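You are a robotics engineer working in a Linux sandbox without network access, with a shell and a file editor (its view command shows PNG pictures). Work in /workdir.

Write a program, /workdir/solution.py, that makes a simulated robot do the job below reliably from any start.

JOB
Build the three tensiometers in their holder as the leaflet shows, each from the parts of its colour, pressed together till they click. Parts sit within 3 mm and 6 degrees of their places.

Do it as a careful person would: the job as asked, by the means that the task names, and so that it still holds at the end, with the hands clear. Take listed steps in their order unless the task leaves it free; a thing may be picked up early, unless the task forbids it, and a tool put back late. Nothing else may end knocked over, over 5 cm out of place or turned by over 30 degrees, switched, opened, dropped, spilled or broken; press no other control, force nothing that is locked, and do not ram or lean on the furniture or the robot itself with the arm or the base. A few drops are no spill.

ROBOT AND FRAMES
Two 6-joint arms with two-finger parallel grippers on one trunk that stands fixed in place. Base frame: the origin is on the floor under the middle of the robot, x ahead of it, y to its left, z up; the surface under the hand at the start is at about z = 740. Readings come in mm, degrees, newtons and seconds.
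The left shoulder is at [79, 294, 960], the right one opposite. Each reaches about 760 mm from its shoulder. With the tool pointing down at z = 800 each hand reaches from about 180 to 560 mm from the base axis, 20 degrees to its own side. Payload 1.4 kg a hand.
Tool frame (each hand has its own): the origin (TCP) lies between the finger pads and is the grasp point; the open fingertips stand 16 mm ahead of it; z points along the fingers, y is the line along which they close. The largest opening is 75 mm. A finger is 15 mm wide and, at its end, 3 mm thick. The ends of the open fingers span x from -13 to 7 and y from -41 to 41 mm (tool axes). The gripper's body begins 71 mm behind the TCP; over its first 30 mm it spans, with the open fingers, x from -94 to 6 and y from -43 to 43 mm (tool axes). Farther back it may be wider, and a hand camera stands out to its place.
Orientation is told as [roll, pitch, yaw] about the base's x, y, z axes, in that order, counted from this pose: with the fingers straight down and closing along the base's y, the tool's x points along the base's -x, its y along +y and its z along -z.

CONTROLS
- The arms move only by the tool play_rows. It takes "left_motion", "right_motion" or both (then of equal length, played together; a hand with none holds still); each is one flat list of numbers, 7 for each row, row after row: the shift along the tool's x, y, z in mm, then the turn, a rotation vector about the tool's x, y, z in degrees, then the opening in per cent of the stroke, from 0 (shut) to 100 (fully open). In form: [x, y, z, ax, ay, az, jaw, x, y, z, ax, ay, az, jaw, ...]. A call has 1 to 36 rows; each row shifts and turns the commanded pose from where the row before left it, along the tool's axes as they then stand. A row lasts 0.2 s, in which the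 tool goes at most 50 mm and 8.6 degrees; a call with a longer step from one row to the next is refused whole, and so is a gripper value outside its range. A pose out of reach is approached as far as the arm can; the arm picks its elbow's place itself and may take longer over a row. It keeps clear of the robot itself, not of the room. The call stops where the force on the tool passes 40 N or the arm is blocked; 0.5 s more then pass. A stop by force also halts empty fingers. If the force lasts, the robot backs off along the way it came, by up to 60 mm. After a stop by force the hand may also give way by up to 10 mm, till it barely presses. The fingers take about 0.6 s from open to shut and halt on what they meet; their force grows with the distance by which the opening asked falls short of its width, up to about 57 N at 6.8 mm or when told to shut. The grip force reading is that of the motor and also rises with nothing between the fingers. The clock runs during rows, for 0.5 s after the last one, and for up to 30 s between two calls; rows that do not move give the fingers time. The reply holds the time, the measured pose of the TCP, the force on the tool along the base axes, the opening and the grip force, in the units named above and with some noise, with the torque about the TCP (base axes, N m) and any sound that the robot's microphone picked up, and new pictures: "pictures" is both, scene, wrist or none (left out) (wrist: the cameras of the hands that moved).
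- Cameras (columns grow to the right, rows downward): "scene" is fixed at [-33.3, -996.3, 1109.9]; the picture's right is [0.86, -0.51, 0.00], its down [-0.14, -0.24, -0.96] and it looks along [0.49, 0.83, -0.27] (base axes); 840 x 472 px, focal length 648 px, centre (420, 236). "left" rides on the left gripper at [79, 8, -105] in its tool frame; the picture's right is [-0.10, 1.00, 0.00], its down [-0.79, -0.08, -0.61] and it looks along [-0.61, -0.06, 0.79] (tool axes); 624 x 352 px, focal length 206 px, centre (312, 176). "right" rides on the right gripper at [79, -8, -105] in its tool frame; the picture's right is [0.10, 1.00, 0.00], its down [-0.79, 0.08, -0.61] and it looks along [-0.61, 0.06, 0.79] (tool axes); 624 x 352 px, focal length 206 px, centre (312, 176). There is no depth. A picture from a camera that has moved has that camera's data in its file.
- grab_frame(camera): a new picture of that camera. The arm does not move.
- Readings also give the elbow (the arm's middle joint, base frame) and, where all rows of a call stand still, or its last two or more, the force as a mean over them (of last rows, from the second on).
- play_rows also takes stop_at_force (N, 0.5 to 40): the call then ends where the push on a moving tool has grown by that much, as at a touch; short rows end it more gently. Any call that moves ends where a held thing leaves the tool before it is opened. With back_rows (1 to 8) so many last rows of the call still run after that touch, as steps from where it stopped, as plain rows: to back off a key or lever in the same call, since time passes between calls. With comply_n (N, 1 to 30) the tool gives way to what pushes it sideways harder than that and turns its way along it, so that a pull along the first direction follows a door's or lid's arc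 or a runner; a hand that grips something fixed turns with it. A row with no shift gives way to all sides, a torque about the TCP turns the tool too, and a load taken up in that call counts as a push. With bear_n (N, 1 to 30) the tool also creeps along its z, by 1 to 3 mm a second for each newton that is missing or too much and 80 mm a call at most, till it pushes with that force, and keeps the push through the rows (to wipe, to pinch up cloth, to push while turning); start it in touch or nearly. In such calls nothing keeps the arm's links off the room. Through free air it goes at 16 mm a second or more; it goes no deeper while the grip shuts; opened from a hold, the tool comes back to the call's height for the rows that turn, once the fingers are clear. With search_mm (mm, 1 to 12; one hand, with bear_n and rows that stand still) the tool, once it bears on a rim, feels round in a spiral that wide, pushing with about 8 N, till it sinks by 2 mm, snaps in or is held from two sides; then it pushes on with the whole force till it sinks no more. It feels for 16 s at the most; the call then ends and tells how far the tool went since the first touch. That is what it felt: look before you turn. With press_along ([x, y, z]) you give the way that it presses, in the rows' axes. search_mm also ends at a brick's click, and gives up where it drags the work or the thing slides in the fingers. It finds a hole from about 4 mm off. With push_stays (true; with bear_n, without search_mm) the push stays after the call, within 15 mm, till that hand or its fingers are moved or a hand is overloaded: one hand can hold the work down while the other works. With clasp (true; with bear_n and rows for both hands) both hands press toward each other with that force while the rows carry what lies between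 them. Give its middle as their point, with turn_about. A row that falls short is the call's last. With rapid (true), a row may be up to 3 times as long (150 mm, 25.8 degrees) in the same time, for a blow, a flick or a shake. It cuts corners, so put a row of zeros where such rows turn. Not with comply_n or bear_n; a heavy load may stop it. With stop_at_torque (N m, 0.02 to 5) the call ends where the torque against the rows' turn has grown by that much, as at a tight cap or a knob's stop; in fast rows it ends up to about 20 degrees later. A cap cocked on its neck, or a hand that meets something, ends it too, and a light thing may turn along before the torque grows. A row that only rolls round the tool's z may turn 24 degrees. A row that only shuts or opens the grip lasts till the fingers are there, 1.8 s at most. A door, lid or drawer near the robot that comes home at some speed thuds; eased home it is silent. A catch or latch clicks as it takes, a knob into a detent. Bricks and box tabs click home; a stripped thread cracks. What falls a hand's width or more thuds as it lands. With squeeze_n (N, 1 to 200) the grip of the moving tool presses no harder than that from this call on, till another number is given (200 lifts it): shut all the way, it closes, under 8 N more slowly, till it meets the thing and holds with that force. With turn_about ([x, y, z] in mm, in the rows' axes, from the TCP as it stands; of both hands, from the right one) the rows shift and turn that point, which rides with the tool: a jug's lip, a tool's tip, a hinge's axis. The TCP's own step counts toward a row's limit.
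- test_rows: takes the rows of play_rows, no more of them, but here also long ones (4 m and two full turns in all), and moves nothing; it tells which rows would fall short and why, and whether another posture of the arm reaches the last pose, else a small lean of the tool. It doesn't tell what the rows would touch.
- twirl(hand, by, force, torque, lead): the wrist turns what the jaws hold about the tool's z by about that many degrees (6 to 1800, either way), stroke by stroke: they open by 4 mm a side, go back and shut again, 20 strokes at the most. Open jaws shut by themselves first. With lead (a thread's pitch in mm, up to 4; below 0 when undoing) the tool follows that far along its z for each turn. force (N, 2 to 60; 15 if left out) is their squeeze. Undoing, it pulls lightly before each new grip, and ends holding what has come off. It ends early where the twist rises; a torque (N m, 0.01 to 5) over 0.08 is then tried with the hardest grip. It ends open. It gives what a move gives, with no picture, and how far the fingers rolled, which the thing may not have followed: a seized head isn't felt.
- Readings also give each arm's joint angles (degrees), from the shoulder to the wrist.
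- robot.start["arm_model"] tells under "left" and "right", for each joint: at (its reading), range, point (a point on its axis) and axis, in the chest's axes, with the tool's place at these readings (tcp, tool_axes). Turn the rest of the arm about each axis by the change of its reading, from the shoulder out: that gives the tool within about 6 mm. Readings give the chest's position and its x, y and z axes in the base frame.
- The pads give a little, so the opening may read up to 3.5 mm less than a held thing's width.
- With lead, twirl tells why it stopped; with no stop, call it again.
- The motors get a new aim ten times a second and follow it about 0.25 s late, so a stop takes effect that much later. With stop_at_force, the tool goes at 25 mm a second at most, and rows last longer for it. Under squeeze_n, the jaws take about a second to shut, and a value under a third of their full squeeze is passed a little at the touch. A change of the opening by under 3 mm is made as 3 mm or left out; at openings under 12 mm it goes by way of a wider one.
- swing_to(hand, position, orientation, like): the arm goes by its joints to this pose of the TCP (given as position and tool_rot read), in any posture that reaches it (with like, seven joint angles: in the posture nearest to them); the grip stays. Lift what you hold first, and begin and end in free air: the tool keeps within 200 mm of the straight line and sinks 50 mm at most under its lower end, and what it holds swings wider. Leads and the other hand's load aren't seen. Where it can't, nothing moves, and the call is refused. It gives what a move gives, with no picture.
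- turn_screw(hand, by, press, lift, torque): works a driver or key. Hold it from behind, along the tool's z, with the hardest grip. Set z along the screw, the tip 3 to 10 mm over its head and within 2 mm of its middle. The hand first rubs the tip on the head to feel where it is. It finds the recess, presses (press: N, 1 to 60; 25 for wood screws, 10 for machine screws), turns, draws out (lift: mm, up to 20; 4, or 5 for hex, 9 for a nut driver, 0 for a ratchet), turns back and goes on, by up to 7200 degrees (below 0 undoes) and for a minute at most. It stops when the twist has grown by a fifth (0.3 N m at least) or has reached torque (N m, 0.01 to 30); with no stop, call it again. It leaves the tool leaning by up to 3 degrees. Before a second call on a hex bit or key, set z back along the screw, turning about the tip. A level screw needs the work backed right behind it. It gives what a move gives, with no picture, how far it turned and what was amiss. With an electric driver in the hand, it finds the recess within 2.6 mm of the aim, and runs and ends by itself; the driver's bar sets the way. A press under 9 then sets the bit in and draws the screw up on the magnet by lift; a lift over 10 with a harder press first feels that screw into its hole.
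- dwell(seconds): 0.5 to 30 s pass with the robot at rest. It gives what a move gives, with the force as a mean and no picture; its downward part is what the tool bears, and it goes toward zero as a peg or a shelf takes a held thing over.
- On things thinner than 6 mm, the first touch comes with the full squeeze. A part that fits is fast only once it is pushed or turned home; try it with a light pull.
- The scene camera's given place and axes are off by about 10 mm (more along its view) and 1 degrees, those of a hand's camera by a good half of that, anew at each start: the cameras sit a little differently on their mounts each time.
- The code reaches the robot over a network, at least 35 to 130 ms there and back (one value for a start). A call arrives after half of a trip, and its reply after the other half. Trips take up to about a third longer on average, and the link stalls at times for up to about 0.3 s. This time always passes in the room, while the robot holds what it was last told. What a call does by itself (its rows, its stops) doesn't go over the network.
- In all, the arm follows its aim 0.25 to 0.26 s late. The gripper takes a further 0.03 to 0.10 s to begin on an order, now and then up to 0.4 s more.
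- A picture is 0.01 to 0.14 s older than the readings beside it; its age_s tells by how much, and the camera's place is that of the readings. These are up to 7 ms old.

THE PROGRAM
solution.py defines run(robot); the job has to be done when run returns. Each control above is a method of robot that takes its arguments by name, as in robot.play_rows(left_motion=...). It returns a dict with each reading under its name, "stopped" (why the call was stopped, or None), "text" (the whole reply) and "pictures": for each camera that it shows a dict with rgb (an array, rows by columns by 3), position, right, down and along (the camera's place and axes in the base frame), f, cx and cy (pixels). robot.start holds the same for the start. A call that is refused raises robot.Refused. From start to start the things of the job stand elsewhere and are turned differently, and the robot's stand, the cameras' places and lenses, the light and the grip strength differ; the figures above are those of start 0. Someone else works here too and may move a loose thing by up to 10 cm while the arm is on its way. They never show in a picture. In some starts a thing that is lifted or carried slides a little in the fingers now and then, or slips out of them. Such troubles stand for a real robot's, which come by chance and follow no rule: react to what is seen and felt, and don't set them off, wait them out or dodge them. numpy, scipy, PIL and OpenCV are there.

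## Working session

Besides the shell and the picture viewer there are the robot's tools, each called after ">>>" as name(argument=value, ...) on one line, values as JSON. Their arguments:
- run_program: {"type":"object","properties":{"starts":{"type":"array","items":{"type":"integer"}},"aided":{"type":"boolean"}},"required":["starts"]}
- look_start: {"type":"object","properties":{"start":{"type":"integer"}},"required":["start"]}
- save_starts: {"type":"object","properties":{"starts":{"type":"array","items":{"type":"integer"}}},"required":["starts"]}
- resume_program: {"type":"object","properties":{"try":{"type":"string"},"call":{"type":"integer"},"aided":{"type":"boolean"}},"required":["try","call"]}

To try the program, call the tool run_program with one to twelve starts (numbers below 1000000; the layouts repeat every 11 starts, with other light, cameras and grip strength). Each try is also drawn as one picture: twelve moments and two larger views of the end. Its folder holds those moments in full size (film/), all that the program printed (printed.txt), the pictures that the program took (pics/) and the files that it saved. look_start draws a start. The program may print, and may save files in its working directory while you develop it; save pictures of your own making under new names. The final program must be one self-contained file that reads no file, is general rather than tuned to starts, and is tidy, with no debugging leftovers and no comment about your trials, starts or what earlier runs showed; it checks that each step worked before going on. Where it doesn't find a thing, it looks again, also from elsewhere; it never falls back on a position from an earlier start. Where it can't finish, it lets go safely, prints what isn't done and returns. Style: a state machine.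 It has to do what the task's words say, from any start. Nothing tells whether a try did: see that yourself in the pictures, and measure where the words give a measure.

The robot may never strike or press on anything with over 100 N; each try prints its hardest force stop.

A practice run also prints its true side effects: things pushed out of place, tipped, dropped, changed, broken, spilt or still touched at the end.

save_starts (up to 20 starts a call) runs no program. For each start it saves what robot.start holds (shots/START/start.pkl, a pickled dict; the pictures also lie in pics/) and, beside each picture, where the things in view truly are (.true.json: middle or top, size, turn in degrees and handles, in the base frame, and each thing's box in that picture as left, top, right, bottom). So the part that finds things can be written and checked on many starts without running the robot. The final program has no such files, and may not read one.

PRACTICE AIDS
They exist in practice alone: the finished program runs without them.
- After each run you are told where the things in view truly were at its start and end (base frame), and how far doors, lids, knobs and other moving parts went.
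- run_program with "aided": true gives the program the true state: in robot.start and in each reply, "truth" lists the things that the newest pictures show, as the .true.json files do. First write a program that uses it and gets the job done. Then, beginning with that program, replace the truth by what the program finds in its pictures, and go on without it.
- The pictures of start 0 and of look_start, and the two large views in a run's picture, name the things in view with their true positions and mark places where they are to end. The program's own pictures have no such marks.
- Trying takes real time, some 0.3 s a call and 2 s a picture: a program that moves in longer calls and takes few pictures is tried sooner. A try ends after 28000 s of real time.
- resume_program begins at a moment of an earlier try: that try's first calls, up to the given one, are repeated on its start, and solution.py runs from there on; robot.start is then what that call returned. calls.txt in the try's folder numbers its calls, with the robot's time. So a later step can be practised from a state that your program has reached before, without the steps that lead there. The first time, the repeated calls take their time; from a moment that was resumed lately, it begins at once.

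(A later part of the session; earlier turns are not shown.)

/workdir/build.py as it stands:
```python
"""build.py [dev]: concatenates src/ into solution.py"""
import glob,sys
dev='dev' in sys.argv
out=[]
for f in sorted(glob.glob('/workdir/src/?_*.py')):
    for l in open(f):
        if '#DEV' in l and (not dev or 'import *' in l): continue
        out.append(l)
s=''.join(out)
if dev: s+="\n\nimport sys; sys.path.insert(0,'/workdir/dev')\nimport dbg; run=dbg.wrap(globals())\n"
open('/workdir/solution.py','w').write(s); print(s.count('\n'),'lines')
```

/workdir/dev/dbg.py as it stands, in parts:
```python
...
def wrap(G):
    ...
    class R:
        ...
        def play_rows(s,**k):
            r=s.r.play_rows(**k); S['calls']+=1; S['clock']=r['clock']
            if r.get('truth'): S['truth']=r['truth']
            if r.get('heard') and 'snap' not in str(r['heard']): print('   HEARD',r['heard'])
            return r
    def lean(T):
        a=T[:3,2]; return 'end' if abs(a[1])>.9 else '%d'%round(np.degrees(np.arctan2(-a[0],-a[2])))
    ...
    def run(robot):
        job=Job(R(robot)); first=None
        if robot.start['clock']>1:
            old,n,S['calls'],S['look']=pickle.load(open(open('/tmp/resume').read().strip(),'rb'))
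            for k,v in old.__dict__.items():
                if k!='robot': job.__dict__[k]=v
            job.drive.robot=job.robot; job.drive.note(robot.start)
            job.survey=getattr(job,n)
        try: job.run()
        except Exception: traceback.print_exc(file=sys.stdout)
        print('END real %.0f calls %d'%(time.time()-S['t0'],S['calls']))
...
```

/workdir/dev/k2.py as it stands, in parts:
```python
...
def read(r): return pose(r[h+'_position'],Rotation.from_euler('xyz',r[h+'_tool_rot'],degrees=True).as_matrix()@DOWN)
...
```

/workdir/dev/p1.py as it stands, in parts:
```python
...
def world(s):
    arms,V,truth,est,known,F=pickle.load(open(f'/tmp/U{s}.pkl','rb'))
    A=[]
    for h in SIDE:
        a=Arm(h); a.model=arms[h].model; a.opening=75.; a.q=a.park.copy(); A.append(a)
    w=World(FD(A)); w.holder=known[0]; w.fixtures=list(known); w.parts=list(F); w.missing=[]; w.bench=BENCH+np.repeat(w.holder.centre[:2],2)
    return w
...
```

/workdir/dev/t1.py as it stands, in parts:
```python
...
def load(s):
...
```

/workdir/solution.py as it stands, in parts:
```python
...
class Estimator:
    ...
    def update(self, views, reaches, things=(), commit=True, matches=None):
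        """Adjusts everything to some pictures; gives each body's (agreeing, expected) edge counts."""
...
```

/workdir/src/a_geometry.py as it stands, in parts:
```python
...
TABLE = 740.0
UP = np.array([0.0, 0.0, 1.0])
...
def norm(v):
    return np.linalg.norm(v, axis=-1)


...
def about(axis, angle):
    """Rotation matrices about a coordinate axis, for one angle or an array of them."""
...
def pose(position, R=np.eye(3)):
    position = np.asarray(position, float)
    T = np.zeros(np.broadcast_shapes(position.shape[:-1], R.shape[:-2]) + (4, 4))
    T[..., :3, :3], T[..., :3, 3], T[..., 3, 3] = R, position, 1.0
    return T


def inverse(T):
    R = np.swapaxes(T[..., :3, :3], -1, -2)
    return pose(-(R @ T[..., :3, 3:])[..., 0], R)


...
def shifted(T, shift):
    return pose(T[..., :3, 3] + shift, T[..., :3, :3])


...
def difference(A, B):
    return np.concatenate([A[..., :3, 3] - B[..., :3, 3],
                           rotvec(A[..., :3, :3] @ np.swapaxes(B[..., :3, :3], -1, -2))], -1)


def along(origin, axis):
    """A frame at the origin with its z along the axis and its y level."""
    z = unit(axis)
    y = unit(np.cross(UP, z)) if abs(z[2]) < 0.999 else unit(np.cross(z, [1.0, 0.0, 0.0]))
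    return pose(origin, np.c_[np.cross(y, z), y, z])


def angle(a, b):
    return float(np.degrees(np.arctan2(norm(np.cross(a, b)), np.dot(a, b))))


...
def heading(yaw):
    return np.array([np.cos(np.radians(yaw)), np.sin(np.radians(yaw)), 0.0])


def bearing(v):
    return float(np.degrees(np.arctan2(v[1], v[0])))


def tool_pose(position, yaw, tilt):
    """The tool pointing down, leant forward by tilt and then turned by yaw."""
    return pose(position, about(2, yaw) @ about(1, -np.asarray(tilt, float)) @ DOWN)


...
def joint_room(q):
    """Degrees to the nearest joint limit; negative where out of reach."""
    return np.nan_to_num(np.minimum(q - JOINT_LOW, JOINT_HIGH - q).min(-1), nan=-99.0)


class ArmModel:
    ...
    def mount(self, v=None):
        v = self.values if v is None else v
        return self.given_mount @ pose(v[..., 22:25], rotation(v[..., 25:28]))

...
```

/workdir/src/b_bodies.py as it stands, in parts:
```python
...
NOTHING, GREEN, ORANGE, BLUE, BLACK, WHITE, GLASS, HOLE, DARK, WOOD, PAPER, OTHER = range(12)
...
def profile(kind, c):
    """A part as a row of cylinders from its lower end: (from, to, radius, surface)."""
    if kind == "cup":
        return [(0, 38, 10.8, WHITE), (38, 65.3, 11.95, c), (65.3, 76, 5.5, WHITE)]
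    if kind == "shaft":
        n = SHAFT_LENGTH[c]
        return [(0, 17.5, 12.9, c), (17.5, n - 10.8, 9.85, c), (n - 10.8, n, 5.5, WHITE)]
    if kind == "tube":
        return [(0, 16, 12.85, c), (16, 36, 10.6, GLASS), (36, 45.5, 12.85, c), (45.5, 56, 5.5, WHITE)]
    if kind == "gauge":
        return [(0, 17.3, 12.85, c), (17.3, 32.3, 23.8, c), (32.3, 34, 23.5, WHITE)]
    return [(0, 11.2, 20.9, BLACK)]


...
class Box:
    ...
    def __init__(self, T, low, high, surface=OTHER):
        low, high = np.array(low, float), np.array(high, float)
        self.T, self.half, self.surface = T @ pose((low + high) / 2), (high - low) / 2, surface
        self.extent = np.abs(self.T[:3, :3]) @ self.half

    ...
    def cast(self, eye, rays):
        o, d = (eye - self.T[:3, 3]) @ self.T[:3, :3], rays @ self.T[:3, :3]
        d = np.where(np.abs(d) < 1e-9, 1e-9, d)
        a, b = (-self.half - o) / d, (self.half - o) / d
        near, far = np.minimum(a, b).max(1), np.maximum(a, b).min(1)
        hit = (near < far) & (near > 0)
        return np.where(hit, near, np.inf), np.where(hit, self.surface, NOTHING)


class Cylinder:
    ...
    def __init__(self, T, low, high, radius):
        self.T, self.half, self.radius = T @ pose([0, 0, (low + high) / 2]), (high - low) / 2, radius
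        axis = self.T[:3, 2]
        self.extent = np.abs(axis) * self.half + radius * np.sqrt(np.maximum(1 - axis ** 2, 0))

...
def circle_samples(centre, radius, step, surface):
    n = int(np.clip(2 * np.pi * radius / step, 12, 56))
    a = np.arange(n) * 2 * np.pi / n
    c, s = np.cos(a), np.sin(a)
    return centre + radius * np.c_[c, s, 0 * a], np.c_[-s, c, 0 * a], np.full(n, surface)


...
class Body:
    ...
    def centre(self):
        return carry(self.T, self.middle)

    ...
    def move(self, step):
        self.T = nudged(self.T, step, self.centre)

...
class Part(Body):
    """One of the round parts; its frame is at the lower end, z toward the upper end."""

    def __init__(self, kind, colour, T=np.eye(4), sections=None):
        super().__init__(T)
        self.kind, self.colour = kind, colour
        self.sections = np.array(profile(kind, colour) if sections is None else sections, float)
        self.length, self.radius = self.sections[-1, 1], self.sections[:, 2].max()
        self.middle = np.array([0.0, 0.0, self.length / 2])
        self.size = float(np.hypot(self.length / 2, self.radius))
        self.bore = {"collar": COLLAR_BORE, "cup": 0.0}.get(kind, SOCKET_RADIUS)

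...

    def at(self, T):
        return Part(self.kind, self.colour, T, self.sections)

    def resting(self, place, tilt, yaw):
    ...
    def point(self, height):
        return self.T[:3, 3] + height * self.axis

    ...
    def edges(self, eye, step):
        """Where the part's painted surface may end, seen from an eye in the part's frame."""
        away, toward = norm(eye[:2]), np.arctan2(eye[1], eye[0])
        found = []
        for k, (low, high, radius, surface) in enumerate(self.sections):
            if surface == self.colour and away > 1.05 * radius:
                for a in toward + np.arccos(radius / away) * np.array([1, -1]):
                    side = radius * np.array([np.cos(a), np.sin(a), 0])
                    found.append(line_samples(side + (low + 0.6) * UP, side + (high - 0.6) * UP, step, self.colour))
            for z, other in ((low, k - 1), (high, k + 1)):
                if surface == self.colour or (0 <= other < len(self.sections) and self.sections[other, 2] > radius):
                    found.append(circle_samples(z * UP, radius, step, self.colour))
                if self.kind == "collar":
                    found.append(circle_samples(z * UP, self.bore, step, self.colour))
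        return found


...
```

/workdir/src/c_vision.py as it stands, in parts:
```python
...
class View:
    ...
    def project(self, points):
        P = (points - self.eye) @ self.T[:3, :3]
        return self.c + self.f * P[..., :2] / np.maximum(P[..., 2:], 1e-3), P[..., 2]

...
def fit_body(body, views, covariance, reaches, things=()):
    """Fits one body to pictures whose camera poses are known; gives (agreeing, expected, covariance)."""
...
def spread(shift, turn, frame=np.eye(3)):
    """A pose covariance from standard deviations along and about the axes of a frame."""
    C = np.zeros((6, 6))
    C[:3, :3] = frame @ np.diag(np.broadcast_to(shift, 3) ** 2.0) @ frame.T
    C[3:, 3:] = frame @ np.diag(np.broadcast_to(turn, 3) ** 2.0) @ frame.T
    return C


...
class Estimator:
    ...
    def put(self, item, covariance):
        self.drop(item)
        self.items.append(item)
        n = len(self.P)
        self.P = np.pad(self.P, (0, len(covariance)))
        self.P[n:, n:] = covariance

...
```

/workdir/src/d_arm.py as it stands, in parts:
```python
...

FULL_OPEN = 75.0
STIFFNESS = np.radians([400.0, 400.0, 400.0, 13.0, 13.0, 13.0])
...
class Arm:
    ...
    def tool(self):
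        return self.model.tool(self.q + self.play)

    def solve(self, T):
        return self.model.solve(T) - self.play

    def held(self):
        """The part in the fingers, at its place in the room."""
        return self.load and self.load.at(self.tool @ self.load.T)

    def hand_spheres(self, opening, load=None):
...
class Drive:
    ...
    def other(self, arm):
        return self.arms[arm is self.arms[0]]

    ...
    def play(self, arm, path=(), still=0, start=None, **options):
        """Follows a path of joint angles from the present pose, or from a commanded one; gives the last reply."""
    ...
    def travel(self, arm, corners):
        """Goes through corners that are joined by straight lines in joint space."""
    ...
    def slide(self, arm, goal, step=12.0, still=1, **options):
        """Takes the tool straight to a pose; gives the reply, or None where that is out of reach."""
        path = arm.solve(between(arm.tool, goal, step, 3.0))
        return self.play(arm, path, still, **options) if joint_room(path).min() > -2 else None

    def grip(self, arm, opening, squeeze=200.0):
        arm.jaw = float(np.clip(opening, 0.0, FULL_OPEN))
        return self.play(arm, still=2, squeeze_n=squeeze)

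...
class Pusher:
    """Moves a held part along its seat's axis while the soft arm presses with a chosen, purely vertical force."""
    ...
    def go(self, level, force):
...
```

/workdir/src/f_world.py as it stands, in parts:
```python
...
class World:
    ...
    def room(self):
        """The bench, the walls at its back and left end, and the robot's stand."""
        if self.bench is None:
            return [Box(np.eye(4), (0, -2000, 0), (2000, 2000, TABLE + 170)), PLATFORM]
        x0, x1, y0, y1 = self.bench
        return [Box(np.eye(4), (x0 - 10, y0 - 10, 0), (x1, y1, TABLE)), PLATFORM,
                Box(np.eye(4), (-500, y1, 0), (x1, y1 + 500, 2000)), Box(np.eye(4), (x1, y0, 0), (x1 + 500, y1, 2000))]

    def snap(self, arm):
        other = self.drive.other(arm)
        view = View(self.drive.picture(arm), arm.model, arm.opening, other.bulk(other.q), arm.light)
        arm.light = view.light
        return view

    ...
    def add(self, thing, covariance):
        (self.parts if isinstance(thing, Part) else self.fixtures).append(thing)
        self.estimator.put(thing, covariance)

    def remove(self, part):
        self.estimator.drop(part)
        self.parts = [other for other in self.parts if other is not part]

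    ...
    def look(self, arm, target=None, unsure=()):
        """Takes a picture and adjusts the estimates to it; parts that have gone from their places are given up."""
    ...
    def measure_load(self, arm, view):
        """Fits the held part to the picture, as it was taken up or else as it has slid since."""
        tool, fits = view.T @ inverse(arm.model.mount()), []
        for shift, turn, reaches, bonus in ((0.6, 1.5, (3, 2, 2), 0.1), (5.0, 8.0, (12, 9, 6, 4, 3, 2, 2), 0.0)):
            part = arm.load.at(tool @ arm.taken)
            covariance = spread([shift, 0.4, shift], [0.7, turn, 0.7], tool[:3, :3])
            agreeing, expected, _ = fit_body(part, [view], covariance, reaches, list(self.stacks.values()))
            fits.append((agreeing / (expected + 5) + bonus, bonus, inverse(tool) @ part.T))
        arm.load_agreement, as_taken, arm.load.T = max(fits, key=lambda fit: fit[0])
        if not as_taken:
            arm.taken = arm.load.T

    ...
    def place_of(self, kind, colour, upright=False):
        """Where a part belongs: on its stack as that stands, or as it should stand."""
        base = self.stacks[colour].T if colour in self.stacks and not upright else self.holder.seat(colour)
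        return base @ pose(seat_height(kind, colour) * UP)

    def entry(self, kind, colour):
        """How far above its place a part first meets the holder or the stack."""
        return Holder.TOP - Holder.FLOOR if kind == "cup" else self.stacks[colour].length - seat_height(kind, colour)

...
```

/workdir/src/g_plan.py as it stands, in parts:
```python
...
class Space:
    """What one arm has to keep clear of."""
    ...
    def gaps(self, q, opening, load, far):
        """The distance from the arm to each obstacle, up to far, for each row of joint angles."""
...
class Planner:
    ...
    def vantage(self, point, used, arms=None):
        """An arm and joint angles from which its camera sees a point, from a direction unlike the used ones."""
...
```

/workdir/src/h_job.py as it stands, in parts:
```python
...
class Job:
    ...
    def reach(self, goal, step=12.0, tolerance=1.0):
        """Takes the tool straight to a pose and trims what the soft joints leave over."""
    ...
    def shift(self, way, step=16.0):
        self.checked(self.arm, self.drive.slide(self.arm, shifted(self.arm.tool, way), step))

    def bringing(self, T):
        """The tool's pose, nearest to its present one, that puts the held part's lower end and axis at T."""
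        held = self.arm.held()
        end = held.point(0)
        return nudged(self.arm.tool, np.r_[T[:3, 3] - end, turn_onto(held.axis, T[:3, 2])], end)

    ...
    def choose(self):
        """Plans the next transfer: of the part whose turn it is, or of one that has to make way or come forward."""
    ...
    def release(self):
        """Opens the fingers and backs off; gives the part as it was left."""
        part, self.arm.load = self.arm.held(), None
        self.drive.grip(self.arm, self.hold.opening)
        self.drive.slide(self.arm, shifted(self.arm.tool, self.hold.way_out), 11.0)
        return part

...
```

```bash
cd /workdir && python - <<'E'
s=open('dev/dbg.py').read()
s=s.replace("""            if r.get('truth'): S['truth']=r['truth']
""","""            if r.get('truth'): S['truth']=r['truth']
            h='left' if 'left_motion' in k else 'right'
            with open('log.txt','a') as f: print(S['calls'],'%.1f'%r['clock'],h,len(k[h+'_motion'])//7,r[h+'_position'],r[h+'_tool_rot'],'w',r[h+'_width'],'g',r[h+'_grasp_force'],'F',r[h+'_contact_force'],r.get('heard') or '',r['stopped'] or '',file=f)
""")
s=s.replace("""        try: job.run()
""","""        try:
            if os.path.exists('/tmp/exp.py'): exec(open('/tmp/exp.py').read(),dict(G,job=job,S=S))
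            else: job.run()
""")
open('dev/dbg.py','w').write(s)
E
cat > /tmp/exp.py <<'E'
import cv2
def truth(name,near):
    c=[t for t in S['truth'] if t['name']==name]
    t=min(c,key=lambda t:norm(np.array(t['centre'])-near)); return t['centre'],t['tilt'],t['size']
st=job.choose()
print(st.__name__); job.trace(st)
st=st(); print(st.__name__)
arm=job.arm; other=job.drive.other(arm); part=job.move.part
job.world.remove(part)
_,q=job.planner.vantage(part.centre,[arm.tool[:3,3]-100*arm.tool[:3,2]*[1,1,0]],[other])
best=None
for yaw in range(-90,0,10):
  for tilt in (-30,-20,-10,0):
    for r in (140,170,200):
        T=tool_pose(part.centre,yaw,tilt)@pose([-60,0,-r]); q=other.solve(T)
        if joint_room(q)>2 and Space(job.world,other,other_parked=False).gaps(q,75,None,30).min()>12:
            eye=(T@other.model.mount())[:3,3]; c=norm(eye-part.centre)+2*angle(eye-part.centre,UP)
            if best is None or c<best[0]: best=(c,q,yaw,tilt,r)
print(best)
job.travel(other,best[1])
ims=[]
def shot(tag):
    v=job.world.snap(other); u=v.project(part.centre)[0].astype(int)
    im=cv2.resize(np.clip(v.rgb[max(0,u[1]-35):u[1]+35,u[0]-35:u[0]+35]*2.2,0,255).astype(np.uint8),(420,420),interpolation=cv2.INTER_CUBIC)
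    cv2.putText(im,'%s w%.1f'%(tag,arm.opening),(5,20),0,.7,(255,255,0),2); ims.append(im)
shot('open')
for sq in (2,4,8,14,25,8,3):
    r=job.drive.grip(arm,0,sq); w=[arm.opening]; g=[r[arm.hand+'_grasp_force']]
    for k in range(2):
        r=job.drive.play(arm,still=8); w.append(arm.opening); g.append(r[arm.hand+'_grasp_force'])
    print(sq,w,g); shot(sq)
    print(truth('drip collar',part.centre))
cv2.imwrite('/workdir/v/a.png',np.vstack([np.hstack(ims[:4]),np.hstack(ims[4:])])[...,::-1])
E
python build.py dev; echo /workdir/runs/018_start3/ck_0301.pkl > /tmp/resume
```

```text
2240 lines
```

>>> resume_program(try="018_start3", call=301, aided=true)

```text
start 3: the program ran to its end; ended at 459 s after 6 calls; force stops 0; side effects: none; picture: runs/019_start3/film.png
truly, at the start (base frame, mm): ceramic cup middle [345.0, 353.0, 778.0], turned 119.0 degrees; drip collar middle [324.0, 111.0, 746.0], turned -93.0 degrees; ceramic cup middle [484.0, 236.0, 790.0], turned 36.0 degrees; drip collar middle [364.0, -73.0, 746.0], turned -48.0 degrees; ceramic cup middle [473.0, -153.0, 790.0], turned -166.0 degrees; drip collar middle [410.0, -274.0, 746.0], turned 68.0 degrees; shaft middle [423.0, -23.0, 751.0], turned 155.0 degrees; sight tube middle [314.0, -366.0, 753.0], turned -142.0 degrees; vacuum gauge middle [352.0, -170.0, 757.0], turned 142.0 degrees; shaft middle [536.0, 251.0, 807.0], turned -87.0 degrees; sight tube middle [302.0, -442.0, 753.0], turned -150.0 degrees; vacuum gauge middle [572.0, -344.0, 757.0], turned -161.0 degrees; shaft middle [531.0, 333.0, 827.0], turned -87.0 degrees; sight tube middle [593.0, -193.0, 753.0], turned 101.0 degrees; vacuum gauge middle [437.0, -406.0, 769.0], turned 143.0 degrees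; cup rack middle [491.0, 249.0, 757.0], turned -87.0 degrees
truly, at the end (base frame, mm): ceramic cup middle [514.0, -15.0, 790.0], turned 76.0 degrees; drip collar middle [512.0, -17.0, 842.0], turned -123.0 degrees; ceramic cup middle [515.0, -109.0, 790.0], turned 26.0 degrees; drip collar middle [380.0, -89.0, 746.0], turned -65.0 degrees; ceramic cup middle [515.0, -205.0, 790.0], turned -178.0 degrees; drip collar middle [410.0, -274.0, 746.0], turned 68.0 degrees; shaft middle [512.0, -17.0, 853.0], turned 155.0 degrees; sight tube middle [314.0, -366.0, 753.0], turned -142.0 degrees; vacuum gauge middle [352.0, -170.0, 757.0], turned 142.0 degrees; shaft middle [515.0, -109.0, 873.0], turned -127.0 degrees; sight tube middle [302.0, -442.0, 753.0], turned -150.0 degrees; vacuum gauge middle [572.0, -344.0, 757.0], turned -161.0 degrees; shaft middle [515.0, -205.0, 893.0], turned -148.0 degrees; sight tube middle [593.0, -193.0, 753.0], turned 101.0 degrees; vacuum gauge middle [437.0, -406.0, 769.0], turned 143.0 degrees; lab stool middle [400.0, 100.0, 302.0], turned 105.0 degrees
approach
[301 0s r311] approach drip collar at [376. -88. 746.] t0 right lean 38 h13 cost 0.4 open 56 -> STACK
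   look 56 target [67 67] c [375.9 -87.9 745.5] t0.1
   look 57 target [70 70] c [376.1 -87.8 745.4] t0.3
grasp
None
Traceback (most recent call last):
  File "/workdir/dev/dbg.py", line 66, in run
    if os.path.exists('/tmp/exp.py'): exec(open('/tmp/exp.py').read(),dict(G,job=job,S=S))
                                      ~~~~^^^^^^^^^^^^^^^^^^^^^^^^^^^^^^^^^^^^^^^^^^^^^^^^
  File "<string>", line 20, in <module>
TypeError: 'NoneType' object is not subscriptable
END real 319 calls 307
```

```bash
cd /workdir && python - <<'E'
s=open('/tmp/exp.py').read()
s=s.replace("range(-90,0,10)","range(-110,10,10)").replace("(-30,-20,-10,0)","(-30,-15,0,15,30)").replace("(140,170,200)","(100,140,170,200,240)").replace(".min()>12",".min()>6")
s=s.replace("_,q=job.planner.vantage(part.centre,[arm.tool[:3,3]-100*arm.tool[:3,2]*[1,1,0]],[other])\n","")
open('/tmp/exp.py','w').write(s)
E
cat > /tmp/t.py <<'E'
import sys,pickle
sys.path.insert(0,'/workdir/dev')
G={'__name__':'solution'}
exec(open('/workdir/solution.py').read(),G)
globals().update({k:v for k,v in G.items() if k!='__name__'})
job,*_=pickle.load(open('/workdir/runs/018_start3/ck_0301.pkl','rb'))
job.choose(); job.choose()
arm=job.move.grip.arm; other=job.drive.other(arm); part=job.move.part
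arm.q=arm.solve(job.move.pick.tool); best=None
for yaw in range(-110,10,10):
  for tilt in (-30,-15,0,15,30):
    for r in (100,140,170,200,240):
        T=tool_pose(part.centre,yaw,tilt)@pose([-60,0,-r]); q=other.solve(T)
        if joint_room(q)>2 and Space(job.world,other,other_parked=False).gaps(q,75,None,30).min()>6:
            eye=(T@other.model.mount())[:3,3]; c=norm(eye-part.centre)+2*angle(eye-part.centre,UP)
            if best is None or c<best[0]: best=(c,q,yaw,tilt,r,norm(eye-part.centre))
print(best)
E
python /tmp/t.py
```

```text
(np.float64(423.70359441898154), array([-37.5,  43.3,  41.1,  84.1, -30.9,  70.2]), -110, 30, 240, np.float64(357.0784570939527))
```

```bash
cd /workdir && cat > /tmp/exp.py <<'E'
import cv2
def truth(name,near):
    c=[t for t in S['truth'] if t['name']==name]
    t=min(c,key=lambda t:norm(np.array(t['centre'])-near)); return t['centre'],t['tilt'],t['size']
st=job.choose()
st=st()
arm=job.arm; part=job.move.part
job.world.remove(part)
T=arm.tool; yaw=bearing(T[:3,2])
job.shift(15*UP)
job.reach(tool_pose(part.centre,yaw,8)@pose([0,0,-30]))
job.reach(tool_pose(part.centre,yaw,8)@pose([0,0,-11.5]),6)
ims=[]
def shot(tag):
    v=job.world.snap(arm); u=v.project(part.centre)[0].astype(int)
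    im=cv2.resize(np.clip(v.rgb[max(0,u[1]-45):u[1]+45,u[0]-45:u[0]+45]*2.5,0,255).astype(np.uint8),(450,450),interpolation=cv2.INTER_CUBIC)
    cv2.putText(im,'%s w%.1f'%(tag,arm.opening),(5,20),0,.7,(255,255,0),2); ims.append(im)
shot('open')
for sq in (2,4,8,14,25,8,3):
    r=job.drive.grip(arm,0,sq); w=[arm.opening]; g=[r[arm.hand+'_grasp_force']]
    for k in range(2):
        r=job.drive.play(arm,still=8); w.append(arm.opening); g.append(r[arm.hand+'_grasp_force'])
    print(sq,w,g); shot(sq)
    print(truth('drip collar',part.centre))
cv2.imwrite('/workdir/v/a.png',np.vstack([np.hstack(ims[:4]),np.hstack(ims[4:])])[...,::-1])
E
```

```text
(no output)
```

>>> resume_program(try="018_start3", call=301, aided=true)

```text
start 3: the program ran to its end; ended at 514 s after 42 calls; force stops 0; side effects: tm collar1 is still touched; picture: runs/020_start3/film.png
truly, at the start (base frame, mm): ceramic cup middle [345.0, 353.0, 778.0], turned 119.0 degrees; drip collar middle [324.0, 111.0, 746.0], turned -93.0 degrees; ceramic cup middle [484.0, 236.0, 790.0], turned 36.0 degrees; drip collar middle [364.0, -73.0, 746.0], turned -48.0 degrees; ceramic cup middle [473.0, -153.0, 790.0], turned -166.0 degrees; drip collar middle [410.0, -274.0, 746.0], turned 68.0 degrees; shaft middle [423.0, -23.0, 751.0], turned 155.0 degrees; sight tube middle [314.0, -366.0, 753.0], turned -142.0 degrees; vacuum gauge middle [352.0, -170.0, 757.0], turned 142.0 degrees; shaft middle [536.0, 251.0, 807.0], turned -87.0 degrees; sight tube middle [302.0, -442.0, 753.0], turned -150.0 degrees; vacuum gauge middle [572.0, -344.0, 757.0], turned -161.0 degrees; shaft middle [531.0, 333.0, 827.0], turned -87.0 degrees; sight tube middle [593.0, -193.0, 753.0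], turned 101.0 degrees; vacuum gauge middle [437.0, -406.0, 769.0], turned 143.0 degrees; cup rack middle [491.0, 249.0, 757.0], turned -87.0 degrees
truly, at the end (base frame, mm): ceramic cup middle [514.0, -15.0, 790.0], turned 76.0 degrees; drip collar middle [512.0, -17.0, 842.0], turned -123.0 degrees; ceramic cup middle [515.0, -109.0, 790.0], turned 26.0 degrees; drip collar middle [380.0, -90.0, 746.0], turned -65.0 degrees; ceramic cup middle [515.0, -205.0, 790.0], turned -178.0 degrees; drip collar middle [410.0, -274.0, 746.0], turned 68.0 degrees; shaft middle [512.0, -17.0, 853.0], turned 155.0 degrees; sight tube middle [314.0, -366.0, 753.0], turned -142.0 degrees; vacuum gauge middle [352.0, -170.0, 757.0], turned 142.0 degrees; shaft middle [515.0, -109.0, 873.0], turned -127.0 degrees; sight tube middle [302.0, -442.0, 753.0], turned -150.0 degrees; vacuum gauge middle [572.0, -344.0, 757.0], turned -161.0 degrees; shaft middle [515.0, -205.0, 893.0], turned -148.0 degrees; sight tube middle [593.0, -193.0, 753.0], turned 101.0 degrees; vacuum gauge middle [437.0, -406.0, 769.0], turned 143.0 degrees; lab stool middle [400.0, 100.0, 302.0], turned 105.0 degrees
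   look 56 target [67 67] c [376.1 -87.9 745.5] t0.1
   look 57 target [70 70] c [376.1 -87.7 745.4] t0.3
2 [39.7, 39.7, 39.7] [6.7, 6.3, 6.0]
([380.0, -90.0, 746.0], 0, [42.0, 42.0, 12.0])
4 [39.7, 39.7, 39.7] [6.1, 6.2, 7.1]
([380.0, -90.0, 746.0], 0, [42.0, 42.0, 12.0])
8 [39.7, 39.7, 39.7] [6.1, 6.8, 6.4]
([380.0, -90.0, 746.0], 0, [42.0, 42.0, 12.0])
14 [38.5, 38.5, 38.5] [10.8, 10.1, 9.8]
([380.0, -90.0, 746.0], 0, [42.0, 42.0, 12.0])
25 [36.4, 36.2, 36.2] [20.3, 20.7, 21.5]
([380.0, -90.0, 746.0], 0, [42.0, 42.0, 12.0])
8 [38.4, 38.4, 38.4] [11.4, 11.2, 11.1]
([380.0, -90.0, 746.0], 0, [42.0, 42.0, 12.0])
3 [39.4, 39.4, 39.4] [7.0, 7.1, 6.9]
([380.0, -90.0, 746.0], 0, [42.0, 42.0, 12.0])
END real 49 calls 343
```

View /workdir/v/a.png

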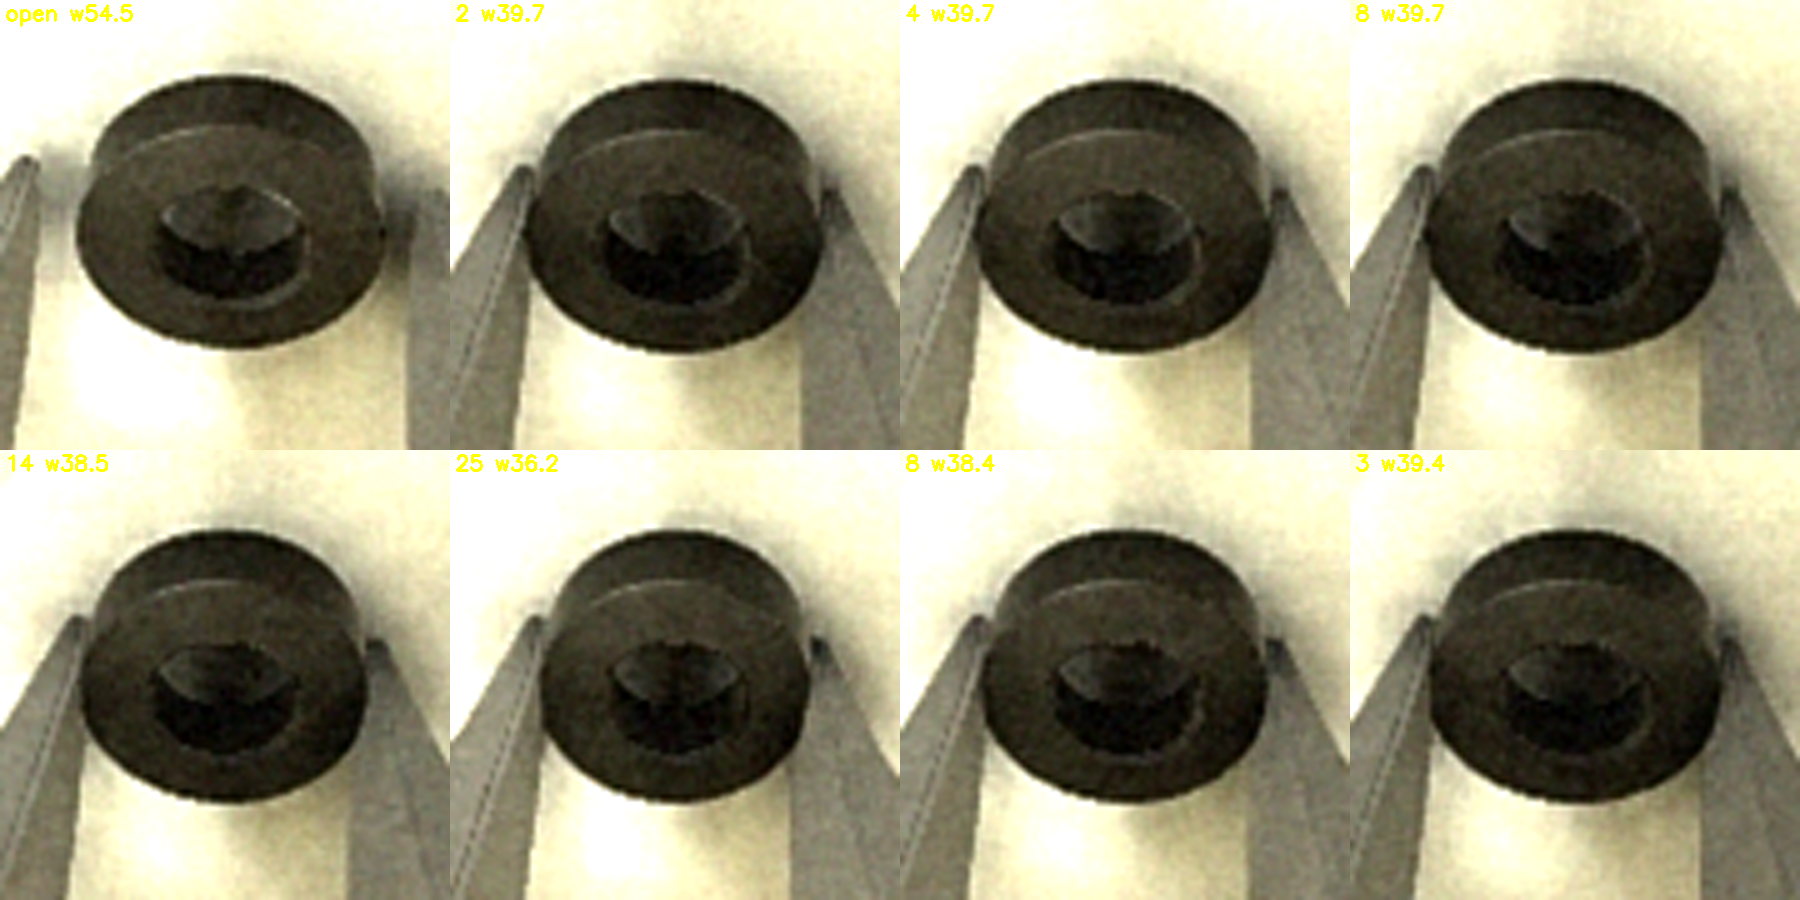

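```bash
cd /workdir && cat > /tmp/exp.py <<'E'
import io,contextlib
def truth(name,near):
    c=[t for t in S['truth'] if t['name']==name]
    t=min(c,key=lambda t:norm(np.array(t['centre'])-near)); return t['centre'],t['tilt']
st=job.choose()
while st.__name__!='enter': st=st()
arm=job.arm; w=job.world; kind,colour=job.todo[0]; entry=w.entry(kind,colour)
print(truth('drip collar',arm.held().centre),truth('shaft',w.stacks[colour].centre+30*UP),arm.held().centre,w.stacks[colour].point(65+55))
Y=arm.tool[:3,1]; X=np.cross(Y,UP); print('X',X,'Y',Y)
for sq in (8,2):
    job.drive.grip(arm,0,sq); print('squeeze',sq,arm.opening)
    for dx,dy in [(0,0),(1,0),(-1,0),(0,1),(0,-1),(2,0),(-2,0),(-1,1),(-1,-1),(1,1),(1,-1),(3,0),(-3,0)]:
        with contextlib.redirect_stdout(io.StringIO()):
            p=Pusher(job.drive,arm,shifted(job.bringing(w.place_of(kind,colour)),dx*X+dy*Y))
            p.go(entry-6,0); job.drive.slide(arm,shifted(p.seated,(entry-7)*UP)); p.commanded=arm.read
            d0=difference(arm.tool,p.seated)[:3]
            p.go(entry-17,0); h=p.height-entry; d=difference(arm.tool,p.seated)[:3]
            p.go(entry-4,0)
        print((dx,dy),'before %.1f %.1f'%(d0@X,d0@Y),'h %.1f'%h,'after %.1f %.1f'%(d@X,d@Y),'w',arm.opening,'IN' if h<-14 else '')
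    p.go(entry+5,0); job.look(w.stacks[colour])
    print(truth('drip collar',arm.held().centre),truth('shaft',w.stacks[colour].centre+30*UP),arm.held().centre,w.stacks[colour].point(65+55))
E
```

```text
(no output)
```

>>> resume_program(try="018_start3", call=301, aided=true)

```text
start 3: the program ran to its end; ended at 594 s after 125 calls; force stops 0; side effects: tm collar1 is still touched; picture: runs/021_start3/film.png
truly, at the start (base frame, mm): ceramic cup middle [345.0, 353.0, 778.0], turned 119.0 degrees; drip collar middle [324.0, 111.0, 746.0], turned -93.0 degrees; ceramic cup middle [484.0, 236.0, 790.0], turned 36.0 degrees; drip collar middle [364.0, -73.0, 746.0], turned -48.0 degrees; ceramic cup middle [473.0, -153.0, 790.0], turned -166.0 degrees; drip collar middle [410.0, -274.0, 746.0], turned 68.0 degrees; shaft middle [423.0, -23.0, 751.0], turned 155.0 degrees; sight tube middle [314.0, -366.0, 753.0], turned -142.0 degrees; vacuum gauge middle [352.0, -170.0, 757.0], turned 142.0 degrees; shaft middle [536.0, 251.0, 807.0], turned -87.0 degrees; sight tube middle [302.0, -442.0, 753.0], turned -150.0 degrees; vacuum gauge middle [572.0, -344.0, 757.0], turned -161.0 degrees; shaft middle [531.0, 333.0, 827.0], turned -87.0 degrees; sight tube middle [593.0, -193.0, 753.0], turned 101.0 degrees; vacuum gauge middle [437.0, -406.0, 769.0], turned 143.0 degrees; cup rack middle [491.0, 249.0, 757.0], turned -87.0 degrees
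truly, at the end (base frame, mm): ceramic cup middle [514.0, -15.0, 790.0], turned 76.0 degrees; drip collar middle [512.0, -17.0, 842.0], turned -123.0 degrees; ceramic cup middle [514.0, -110.0, 790.0], turned 27.0 degrees; drip collar middle [499.0, -115.0, 954.0], turned -82.0 degrees; ceramic cup middle [515.0, -205.0, 790.0], turned -178.0 degrees; drip collar middle [410.0, -274.0, 746.0], turned 68.0 degrees; shaft middle [512.0, -17.0, 853.0], turned 155.0 degrees; sight tube middle [314.0, -366.0, 753.0], turned -142.0 degrees; vacuum gauge middle [352.0, -170.0, 757.0], turned 142.0 degrees; shaft middle [514.0, -110.0, 873.0], turned -126.0 degrees; sight tube middle [302.0, -442.0, 753.0], turned -150.0 degrees; vacuum gauge middle [572.0, -344.0, 757.0], turned -161.0 degrees; shaft middle [515.0, -205.0, 893.0], turned -148.0 degrees; sight tube middle [593.0, -193.0, 753.0], turned 101.0 degrees; vacuum gauge middle [437.0, -406.0, 769.0], turned 143.0 degrees; leaflet middle [761.0, -187.0, 873.0], turned -81.0 degrees
.2 -87.7 745.4] t0.3
   look 58 load 0.69 d [0. 0. 0. 0.] lean 39
   look 59 target [80 93] c [ 511.3 -107.4  839.6] t0.4 load 0.79 d [-0.1  0.1 -0.1 -0.3] lean 39
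   look 60 target [104 116] c [ 511.  -107.5  839.6] t0.2 load 0.96 d [-1.  -0.1 -0.7 -3.8] lean 36
([506.0, -113.0, 943.0], 3) ([515.0, -109.0, 873.0], 0) [ 512.  -107.3  938.1] [ 511.1 -107.4  871.9]
X [ 0.9  0.3 -0. ] Y [-0.3  0.9 -0. ]
squeeze 8 39.8
(0, 0) before 4.4 -0.3 h -16.0 after 0.2 -1.7 w 40.4 IN
(1, 0) before 0.0 -0.3 h -15.7 after 0.7 -0.7 w 40.4 IN
(-1, 0) before 0.9 -1.7 h -16.2 after 0.7 -0.7 w 40.4 IN
(0, 1) before -1.0 -1.1 h -15.5 after 0.3 -1.4 w 40.4 IN
(0, -1) before 0.2 -1.0 h -15.6 after 0.4 -1.2 w 40.4 IN
(2, 0) before -0.2 -0.2 h -16.1 after 1.6 -1.1 w 40.4 IN
(-2, 0) before -0.4 -0.7 h -15.3 after 0.3 -1.5 w 40.4 IN
(-1, 1) before -0.3 -0.4 h -16.5 after 0.0 -1.4 w 40.4 IN
(-1, -1) before -0.3 -0.9 h -15.3 after 0.2 -1.4 w 40.4 IN
(1, 1) before -0.9 -0.7 h -15.4 after 1.7 -0.3 w 40.4 IN
(1, -1) before -0.4 -1.6 h -15.9 after 0.4 -0.9 w 40.4 IN
(3, 0) before 0.2 -0.7 h -15.7 after 2.5 -0.0 w 40.4 IN
(-3, 0) before 0.3 -1.5 h -15.7 after 0.8 -0.7 w 40.4 IN
      push 96.0 0N h 94.5 [ 0.2  0.8 -0.   0.1 -0.   0. ] [-0.  0. -1.]  
   look 61 target [100 109] c [ 510.5 -108.1  839.6] t0.1 load 0.36 d [0. 0. 0. 0.] lean 26
([504.0, -113.0, 941.0], 59) ([514.0, -110.0, 873.0], 0) [ 515.5 -106.3  927.7] [ 510.5 -108.2  871.9]
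squeeze 2 40.5
(0, 0) before 1.2 -1.4 h -18.8 after -1.3 -1.1 w 40.5 IN
(1, 0) before 0.4 -1.6 h -19.2 after -1.2 -0.5 w 40.5 IN
(-1, 0) before -1.0 -1.1 h -16.5 after 0.1 -1.2 w 40.5 IN
(0, 1) before -0.5 -1.4 h -16.9 after -0.8 -1.4 w 40.5 IN
(0, -1) before -0.8 -1.0 h -18.4 after -0.8 -1.0 w 40.5 IN
(2, 0) before 0.7 -1.4 h -18.3 after -1.1 -1.1 w 40.5 IN
(-2, 0) before -0.1 -1.3 h -17.2 after -0.5 -1.3 w 40.5 IN
(-1, 1) before -0.0 -1.1 h -17.3 after 0.2 -0.7 w 40.5 IN
(-1, -1) before -1.0 -0.6 h -17.3 after -0.4 -1.6 w 40.5 IN
(1, 1) before -0.5 -1.1 h -18.4 after 0.2 -0.8 w 40.5 IN
(1, -1) before -0.3 -1.5 h -15.6 after 0.7 -1.3 w 40.5 IN
(3, 0) before -0.0 -1.2 h -16.6 after -0.1 -1.0 w 40.5 IN
(-3, 0) before -0.3 -1.3 h -16.6 after 0.3 -1.0 w 40.5 IN
      push 96.0 0N h 95.7 [ 0.3  0.4 -0.1  0.1 -0.3 -0.2] [-1. -1. -0.]  
   look 62 target [ 95 103] c [ 510.2 -108.3  839.6] t0.4 load 0.34 d [-0.1  0.3  0.1 -0.1] lean 26
([499.0, -115.0, 954.0], 50) ([514.0, -110.0, 873.0], 0) [ 507.9 -108.4  938.3] [ 510.  -108.5  871.9]
END real 131 calls 426
```

```bash
cd /workdir && python - <<'E'
s=open('src/b_bodies.py').read()
s=s.replace("""    def __init__(self, kind, colour, T=np.eye(4), sections=None):
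        super().__init__(T)
        self.kind, self.colour = kind, colour
""","""    def __init__(self, kind, colour, T=np.eye(4), sections=None, squash=1.0):
        super().__init__(T)
        self.kind, self.colour, self.scale = kind, colour, np.array([1.0, squash, 1.0])
""")
s=s.replace("""    def at(self, T):
        return Part(self.kind, self.colour, T, self.sections)
""","""    def at(self, T, squash=1.0):
        return Part(self.kind, self.colour, T, self.sections, squash)
""")
s=s.replace("""        o, d = (eye - self.T[:3, 3]) @ self.T[:3, :3], rays @ self.T[:3, :3]
        a = d[:, 0] ** 2""","""        o, d = (eye - self.T[:3, 3]) @ self.T[:3, :3] / self.scale, rays @ self.T[:3, :3] / self.scale
        a = d[:, 0] ** 2""")
s=s.replace("""                    found.append(circle_samples(z * UP, self.bore, step, self.colour))
        return found
""","""                    found.append(circle_samples(z * UP, self.bore, step, self.colour))
        return [(points * self.scale, directions, surfaces) for points, directions, surfaces in found]
""")
s=s.replace("return [(0, 11.2, 20.9, BLACK)]","return [(0, 11.4, 20.9, BLACK)]")
open('src/b_bodies.py','w').write(s)
s=open('src/d_arm.py').read()
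s=s.replace("""    def held(self):
        \"\"\"The part in the fingers, at its place in the room.\"\"\"
        return self.load and self.load.at(self.tool @ self.load.T)
""","""    def held(self, T=None):
        \"\"\"The part in the fingers, at its place in the room; a rubber collar is squeezed oval.\"\"\"
        squash = np.clip((self.opening + PAD_GIVE) / (2 * self.load.radius), 0.7, 1) if self.load.kind == "collar" else 1
        return self.load.at(self.tool @ self.load.T if T is None else T, squash)
""")
s=s.replace("FULL_OPEN = 75.0","FULL_OPEN, PAD_GIVE = 75.0, 0.8")
open('src/d_arm.py','w').write(s)
s=open('src/f_world.py').read()
s=s.replace("part = arm.load.at(tool @ arm.taken)","part = arm.held(tool @ arm.taken)")
open('src/f_world.py','w').write(s)
s=open('src/h_job.py').read()
s=s.replace("""        part, self.arm.load = self.arm.held(), None
""","""        part, self.arm.load = self.arm.load.at(self.arm.held().T), None
""")
open('src/h_job.py','w').write(s)
s=open('dev/dbg.py').read()
s=s.replace("""            for k,v in old.__dict__.items():""","""            for p in old.world.things+old.world.missing:
                if isinstance(p,G['Part']) and not hasattr(p,'scale'): p.scale=np.ones(3)
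            for k,v in old.__dict__.items():""")
open('dev/dbg.py','w').write(s)
E
grep -n "held()" src/*.py | cut -c1-150
cat > /tmp/exp.py <<'E'
import io,contextlib
def truth(name,near):
    c=[t for t in S['truth'] if t['name']==name]
    t=min(c,key=lambda t:norm(np.array(t['centre'])-near)); return np.array(t['centre']),t['tilt']
job.choose(); st=job.choose()
st=st()
arm=job.arm; w=job.world; part=job.move.part; yaw=bearing(arm.tool[:3,2]); print(arm.hand,yaw)
job.shift(15*UP)
for lean,u,low in [(45,.6,1.2),(45,-2,1.2),(45,3,1.2),(37,1,1.2),(37,-2,1.2),(37,4,1.2),(30,2.5,1.2),(30,-1,1.2),(30,6,1.2),(30,2.5,3.5),(20,4,1.2),(20,8,1.2),(20,0,1.2)]:
  with contextlib.redirect_stdout(io.StringIO()):
    def goal(): return tool_pose(np.r_[part.centre[:2],TABLE+low]-u*heading(yaw),yaw,lean)@pose([-7,0,-16])
    job.reach(shifted(goal(),20*UP),12,3); job.look(part); job.reach(goal(),7,1.0)
    t0=truth('drip collar',part.centre)[0]; c0=part.centre; F=arm.force
    w.remove(part); arm.taken=inverse(arm.tool)@along(part.T[:3,3],UP)@pose([0,0,0],about(2,yaw+90)); 
    arm.taken=inverse(arm.tool)@pose(part.T[:3,3],about(2,yaw)); arm.load=part.at(arm.taken); T0=arm.taken
    job.drive.grip(arm,0,5); w0=arm.opening; G0=arm.tool
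    r=job.drive.slide(arm,shifted(arm.tool,25*UP),9); msg=''
    if w0>36 and not r['stopped']:
        job.look(); d=arm.held().centre-(arm.tool@T0@pose(part.middle))[:3,3]; t1=truth('drip collar',part.centre)
        msg='agree %.2f du %.1f dz %.1f tilt %.1f w %.1f truth moved %s t%d tool moved %s'%(arm.load_agreement,d@heading(yaw),d[2],arm.held().tilt,arm.opening,t1[0]-t0,t1[1],arm.tool[:3,3]-G0[:3,3])
    job.drive.slide(arm,G0,7); arm.load=None; job.drive.grip(arm,58); job.shift(25*UP)
    w.add(part,spread([8,8,.2],.5)); v=w.snap(arm); fit_body(part,[v],spread([8,8,.2],.5),(12,9,6,4,3,2)); w.estimator.put(part,spread([1.5,1.5,.2],.5))
    t2=truth('drip collar',part.centre)[0]
  print((lean,u,low),'off',t0-c0,'F',F,'w',w0,(r['stopped'] or '')[-70:-40],msg,'end',t2-t0)
E
python build.py dev; echo /workdir/runs/018_start3/ck_0289.pkl > /tmp/resume
```

```text
src/f_world.py:105:        held = [arm.held()] if arm.load else list(unsure)
src/f_world.py:116:            view.hide(arm.held().outline(), 3)
src/h_job.py:86:        held = self.arm.held()
src/h_job.py:219:        self.world.missing.insert(0, self.arm.held())
src/h_job.py:232:            goal = self.planner.nearest_rest(arm.held(), grips)
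src/h_job.py:252:        part, self.arm.load = self.arm.load.at(self.arm.held().T), None
src/h_job.py:260:        depths = np.arange(0.0, arm.held().lowest() - TABLE, 2.0)
src/h_job.py:278:                off = carry(inverse(seat), self.arm.held().point(0)) - aim
src/h_job.py:316:        rest = self.planner.nearest_rest(self.arm.held(), self.move.goal.grips)
2241 lines
```

>>> resume_program(try="018_start3", call=289, aided=true)

```text
start 3: the program ran to its end; ended at 620 s after 139 calls; force stops 0; side effects: none; picture: runs/022_start3/film.png
truly, at the start (base frame, mm): ceramic cup middle [345.0, 353.0, 778.0], turned 119.0 degrees; drip collar middle [324.0, 111.0, 746.0], turned -93.0 degrees; ceramic cup middle [484.0, 236.0, 790.0], turned 36.0 degrees; drip collar middle [364.0, -73.0, 746.0], turned -48.0 degrees; ceramic cup middle [473.0, -153.0, 790.0], turned -166.0 degrees; drip collar middle [410.0, -274.0, 746.0], turned 68.0 degrees; shaft middle [423.0, -23.0, 751.0], turned 155.0 degrees; sight tube middle [314.0, -366.0, 753.0], turned -142.0 degrees; vacuum gauge middle [352.0, -170.0, 757.0], turned 142.0 degrees; shaft middle [536.0, 251.0, 807.0], turned -87.0 degrees; sight tube middle [302.0, -442.0, 753.0], turned -150.0 degrees; vacuum gauge middle [572.0, -344.0, 757.0], turned -161.0 degrees; shaft middle [531.0, 333.0, 827.0], turned -87.0 degrees; sight tube middle [593.0, -193.0, 753.0], turned 101.0 degrees; vacuum gauge middle [437.0, -406.0, 769.0], turned 143.0 degrees; cup rack middle [491.0, 249.0, 757.0], turned -87.0 degrees
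truly, at the end (base frame, mm): ceramic cup middle [514.0, -15.0, 790.0], turned 76.0 degrees; drip collar middle [512.0, -17.0, 842.0], turned -123.0 degrees; ceramic cup middle [515.0, -109.0, 790.0], turned 26.0 degrees; drip collar middle [372.0, -94.0, 746.0], turned -65.0 degrees; ceramic cup middle [515.0, -205.0, 790.0], turned -178.0 degrees; drip collar middle [410.0, -274.0, 746.0], turned 68.0 degrees; shaft middle [512.0, -17.0, 853.0], turned 155.0 degrees; sight tube middle [314.0, -366.0, 753.0], turned -142.0 degrees; vacuum gauge middle [352.0, -170.0, 757.0], turned 142.0 degrees; shaft middle [515.0, -109.0, 873.0], turned -127.0 degrees; sight tube middle [302.0, -442.0, 753.0], turned -150.0 degrees; vacuum gauge middle [572.0, -344.0, 757.0], turned -161.0 degrees; shaft middle [515.0, -205.0, 893.0], turned -148.0 degrees; sight tube middle [593.0, -193.0, 753.0], turned 101.0 degrees; vacuum gauge middle [437.0, -406.0, 769.0], turned 143.0 degrees; peg board middle [482.0, -445.0, 750.0], turned -86.0 degrees
   look 53 target [66 66] c [375.  -86.9 745.5] t0.2
   look 54 target [68 68] c [375.2 -86.9 745.4] t0.4
left -49.94985161377059
(45, 0.6, 1.2) off [ 4.  -0.   0.5] F [-1.5  2.2  2.2] w 0.0   end [-1. -1.  0.]
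(45, -2, 1.2) off [ 3.1 -0.5  0.5] F [-0.3  0.5  0.9] w 39.5  agree 0.74 du 0.7 dz 1.6 tilt 2.3 w 39.5 truth moved [ 2. -4. 24.] t1 tool moved [-1.3 -0.5 23.3] end [ 4. -4.  0.]
(45, 3, 1.2) off [ 4.  -1.   0.6] F [ 0.  -0.3  2.8] w 38.7  agree 0.97 du 0.1 dz 0.3 tilt 1.2 w 38.7 truth moved [ 0.  1. 23.] t0 tool moved [-0.1  0.3 23.2] end [-5.  5.  0.]
(37, 1, 1.2) off [ 3.7 -0.3  0.6] F [0.6 1.  1.8] w 38.7  agree 0.97 du -0.3 dz 0.1 tilt 0.1 w 38.7 truth moved [-1.  0. 23.] t0 tool moved [-0.5  0.6 23.1] end [0. 0. 0.]
(37, -2, 1.2) off [3.6 0.3 0.6] F [0.9 0.  1.4] w 0.0   end [-5. -5.  0.]
(37, 4, 1.2) off [3.6 0.5 0.6] F [0.2 0.2 1.5] w 39.2 e held thing left the tool; th  end [-1.  0.  0.]
(30, 2.5, 1.2) off [3.1 0.2 0.6] F [ 0.2 -0.3  1.2] w 39.3  agree 0.97 du 0.5 dz 1.2 tilt 0.6 w 39.3 truth moved [ 0. -1. 23.] t0 tool moved [ 0.5 -0.2 22.5] end [ 0. -1.  0.]
(30, -1, 1.2) off [ 3.9 -1.1  0.6] F [-0.5  1.3  1.5] w 38.2  agree 0.99 du 0.8 dz 1.6 tilt 0.7 w 38.2 truth moved [ 0.  0. 23.] t0 tool moved [-1.4  0.1 22.2] end [ 1. -1.  0.]
(30, 6, 1.2) off [ 3.3 -0.4  0.6] F [-0.3  0.5  1.2] w 38.6  agree 0.99 du 0.1 dz 0.2 tilt 0.2 w 38.6 truth moved [ 0.  0. 23.] t0 tool moved [ 0.8  0.1 23.8] end [0. 0. 0.]
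(30, 2.5, 3.5) off [ 3.6 -0.8  0.6] F [-0.3 -0.1 -0.4] w 0.0   end [0. 0. 0.]
(20, 4, 1.2) off [ 3.6 -0.8  0.6] F [ 0.2 -1.7  1.5] w 39.4  agree 1.02 du -0.4 dz 0.0 tilt 0.7 w 39.4 truth moved [ 0.  1. 24.] t0 tool moved [-0.2  0.5 23.9] end [0. 1. 0.]
(20, 8, 1.2) off [4.2 0.  0.6] F [-3.   2.5  2.1] w 38.2 e held thing left the tool; th  end [0. 0. 0.]
(20, 0, 1.2) off [ 4.  -0.3  0.6] F [-2.1  2.8  0.1] w 38.5  agree 1.03 du -0.5 dz 0.0 tilt 0.8 w 38.5 truth moved [-1.  0. 23.] t0 tool moved [-0.9  0.3 22.9] end [ 0. -1.  0.]
END real 429 calls 428
```

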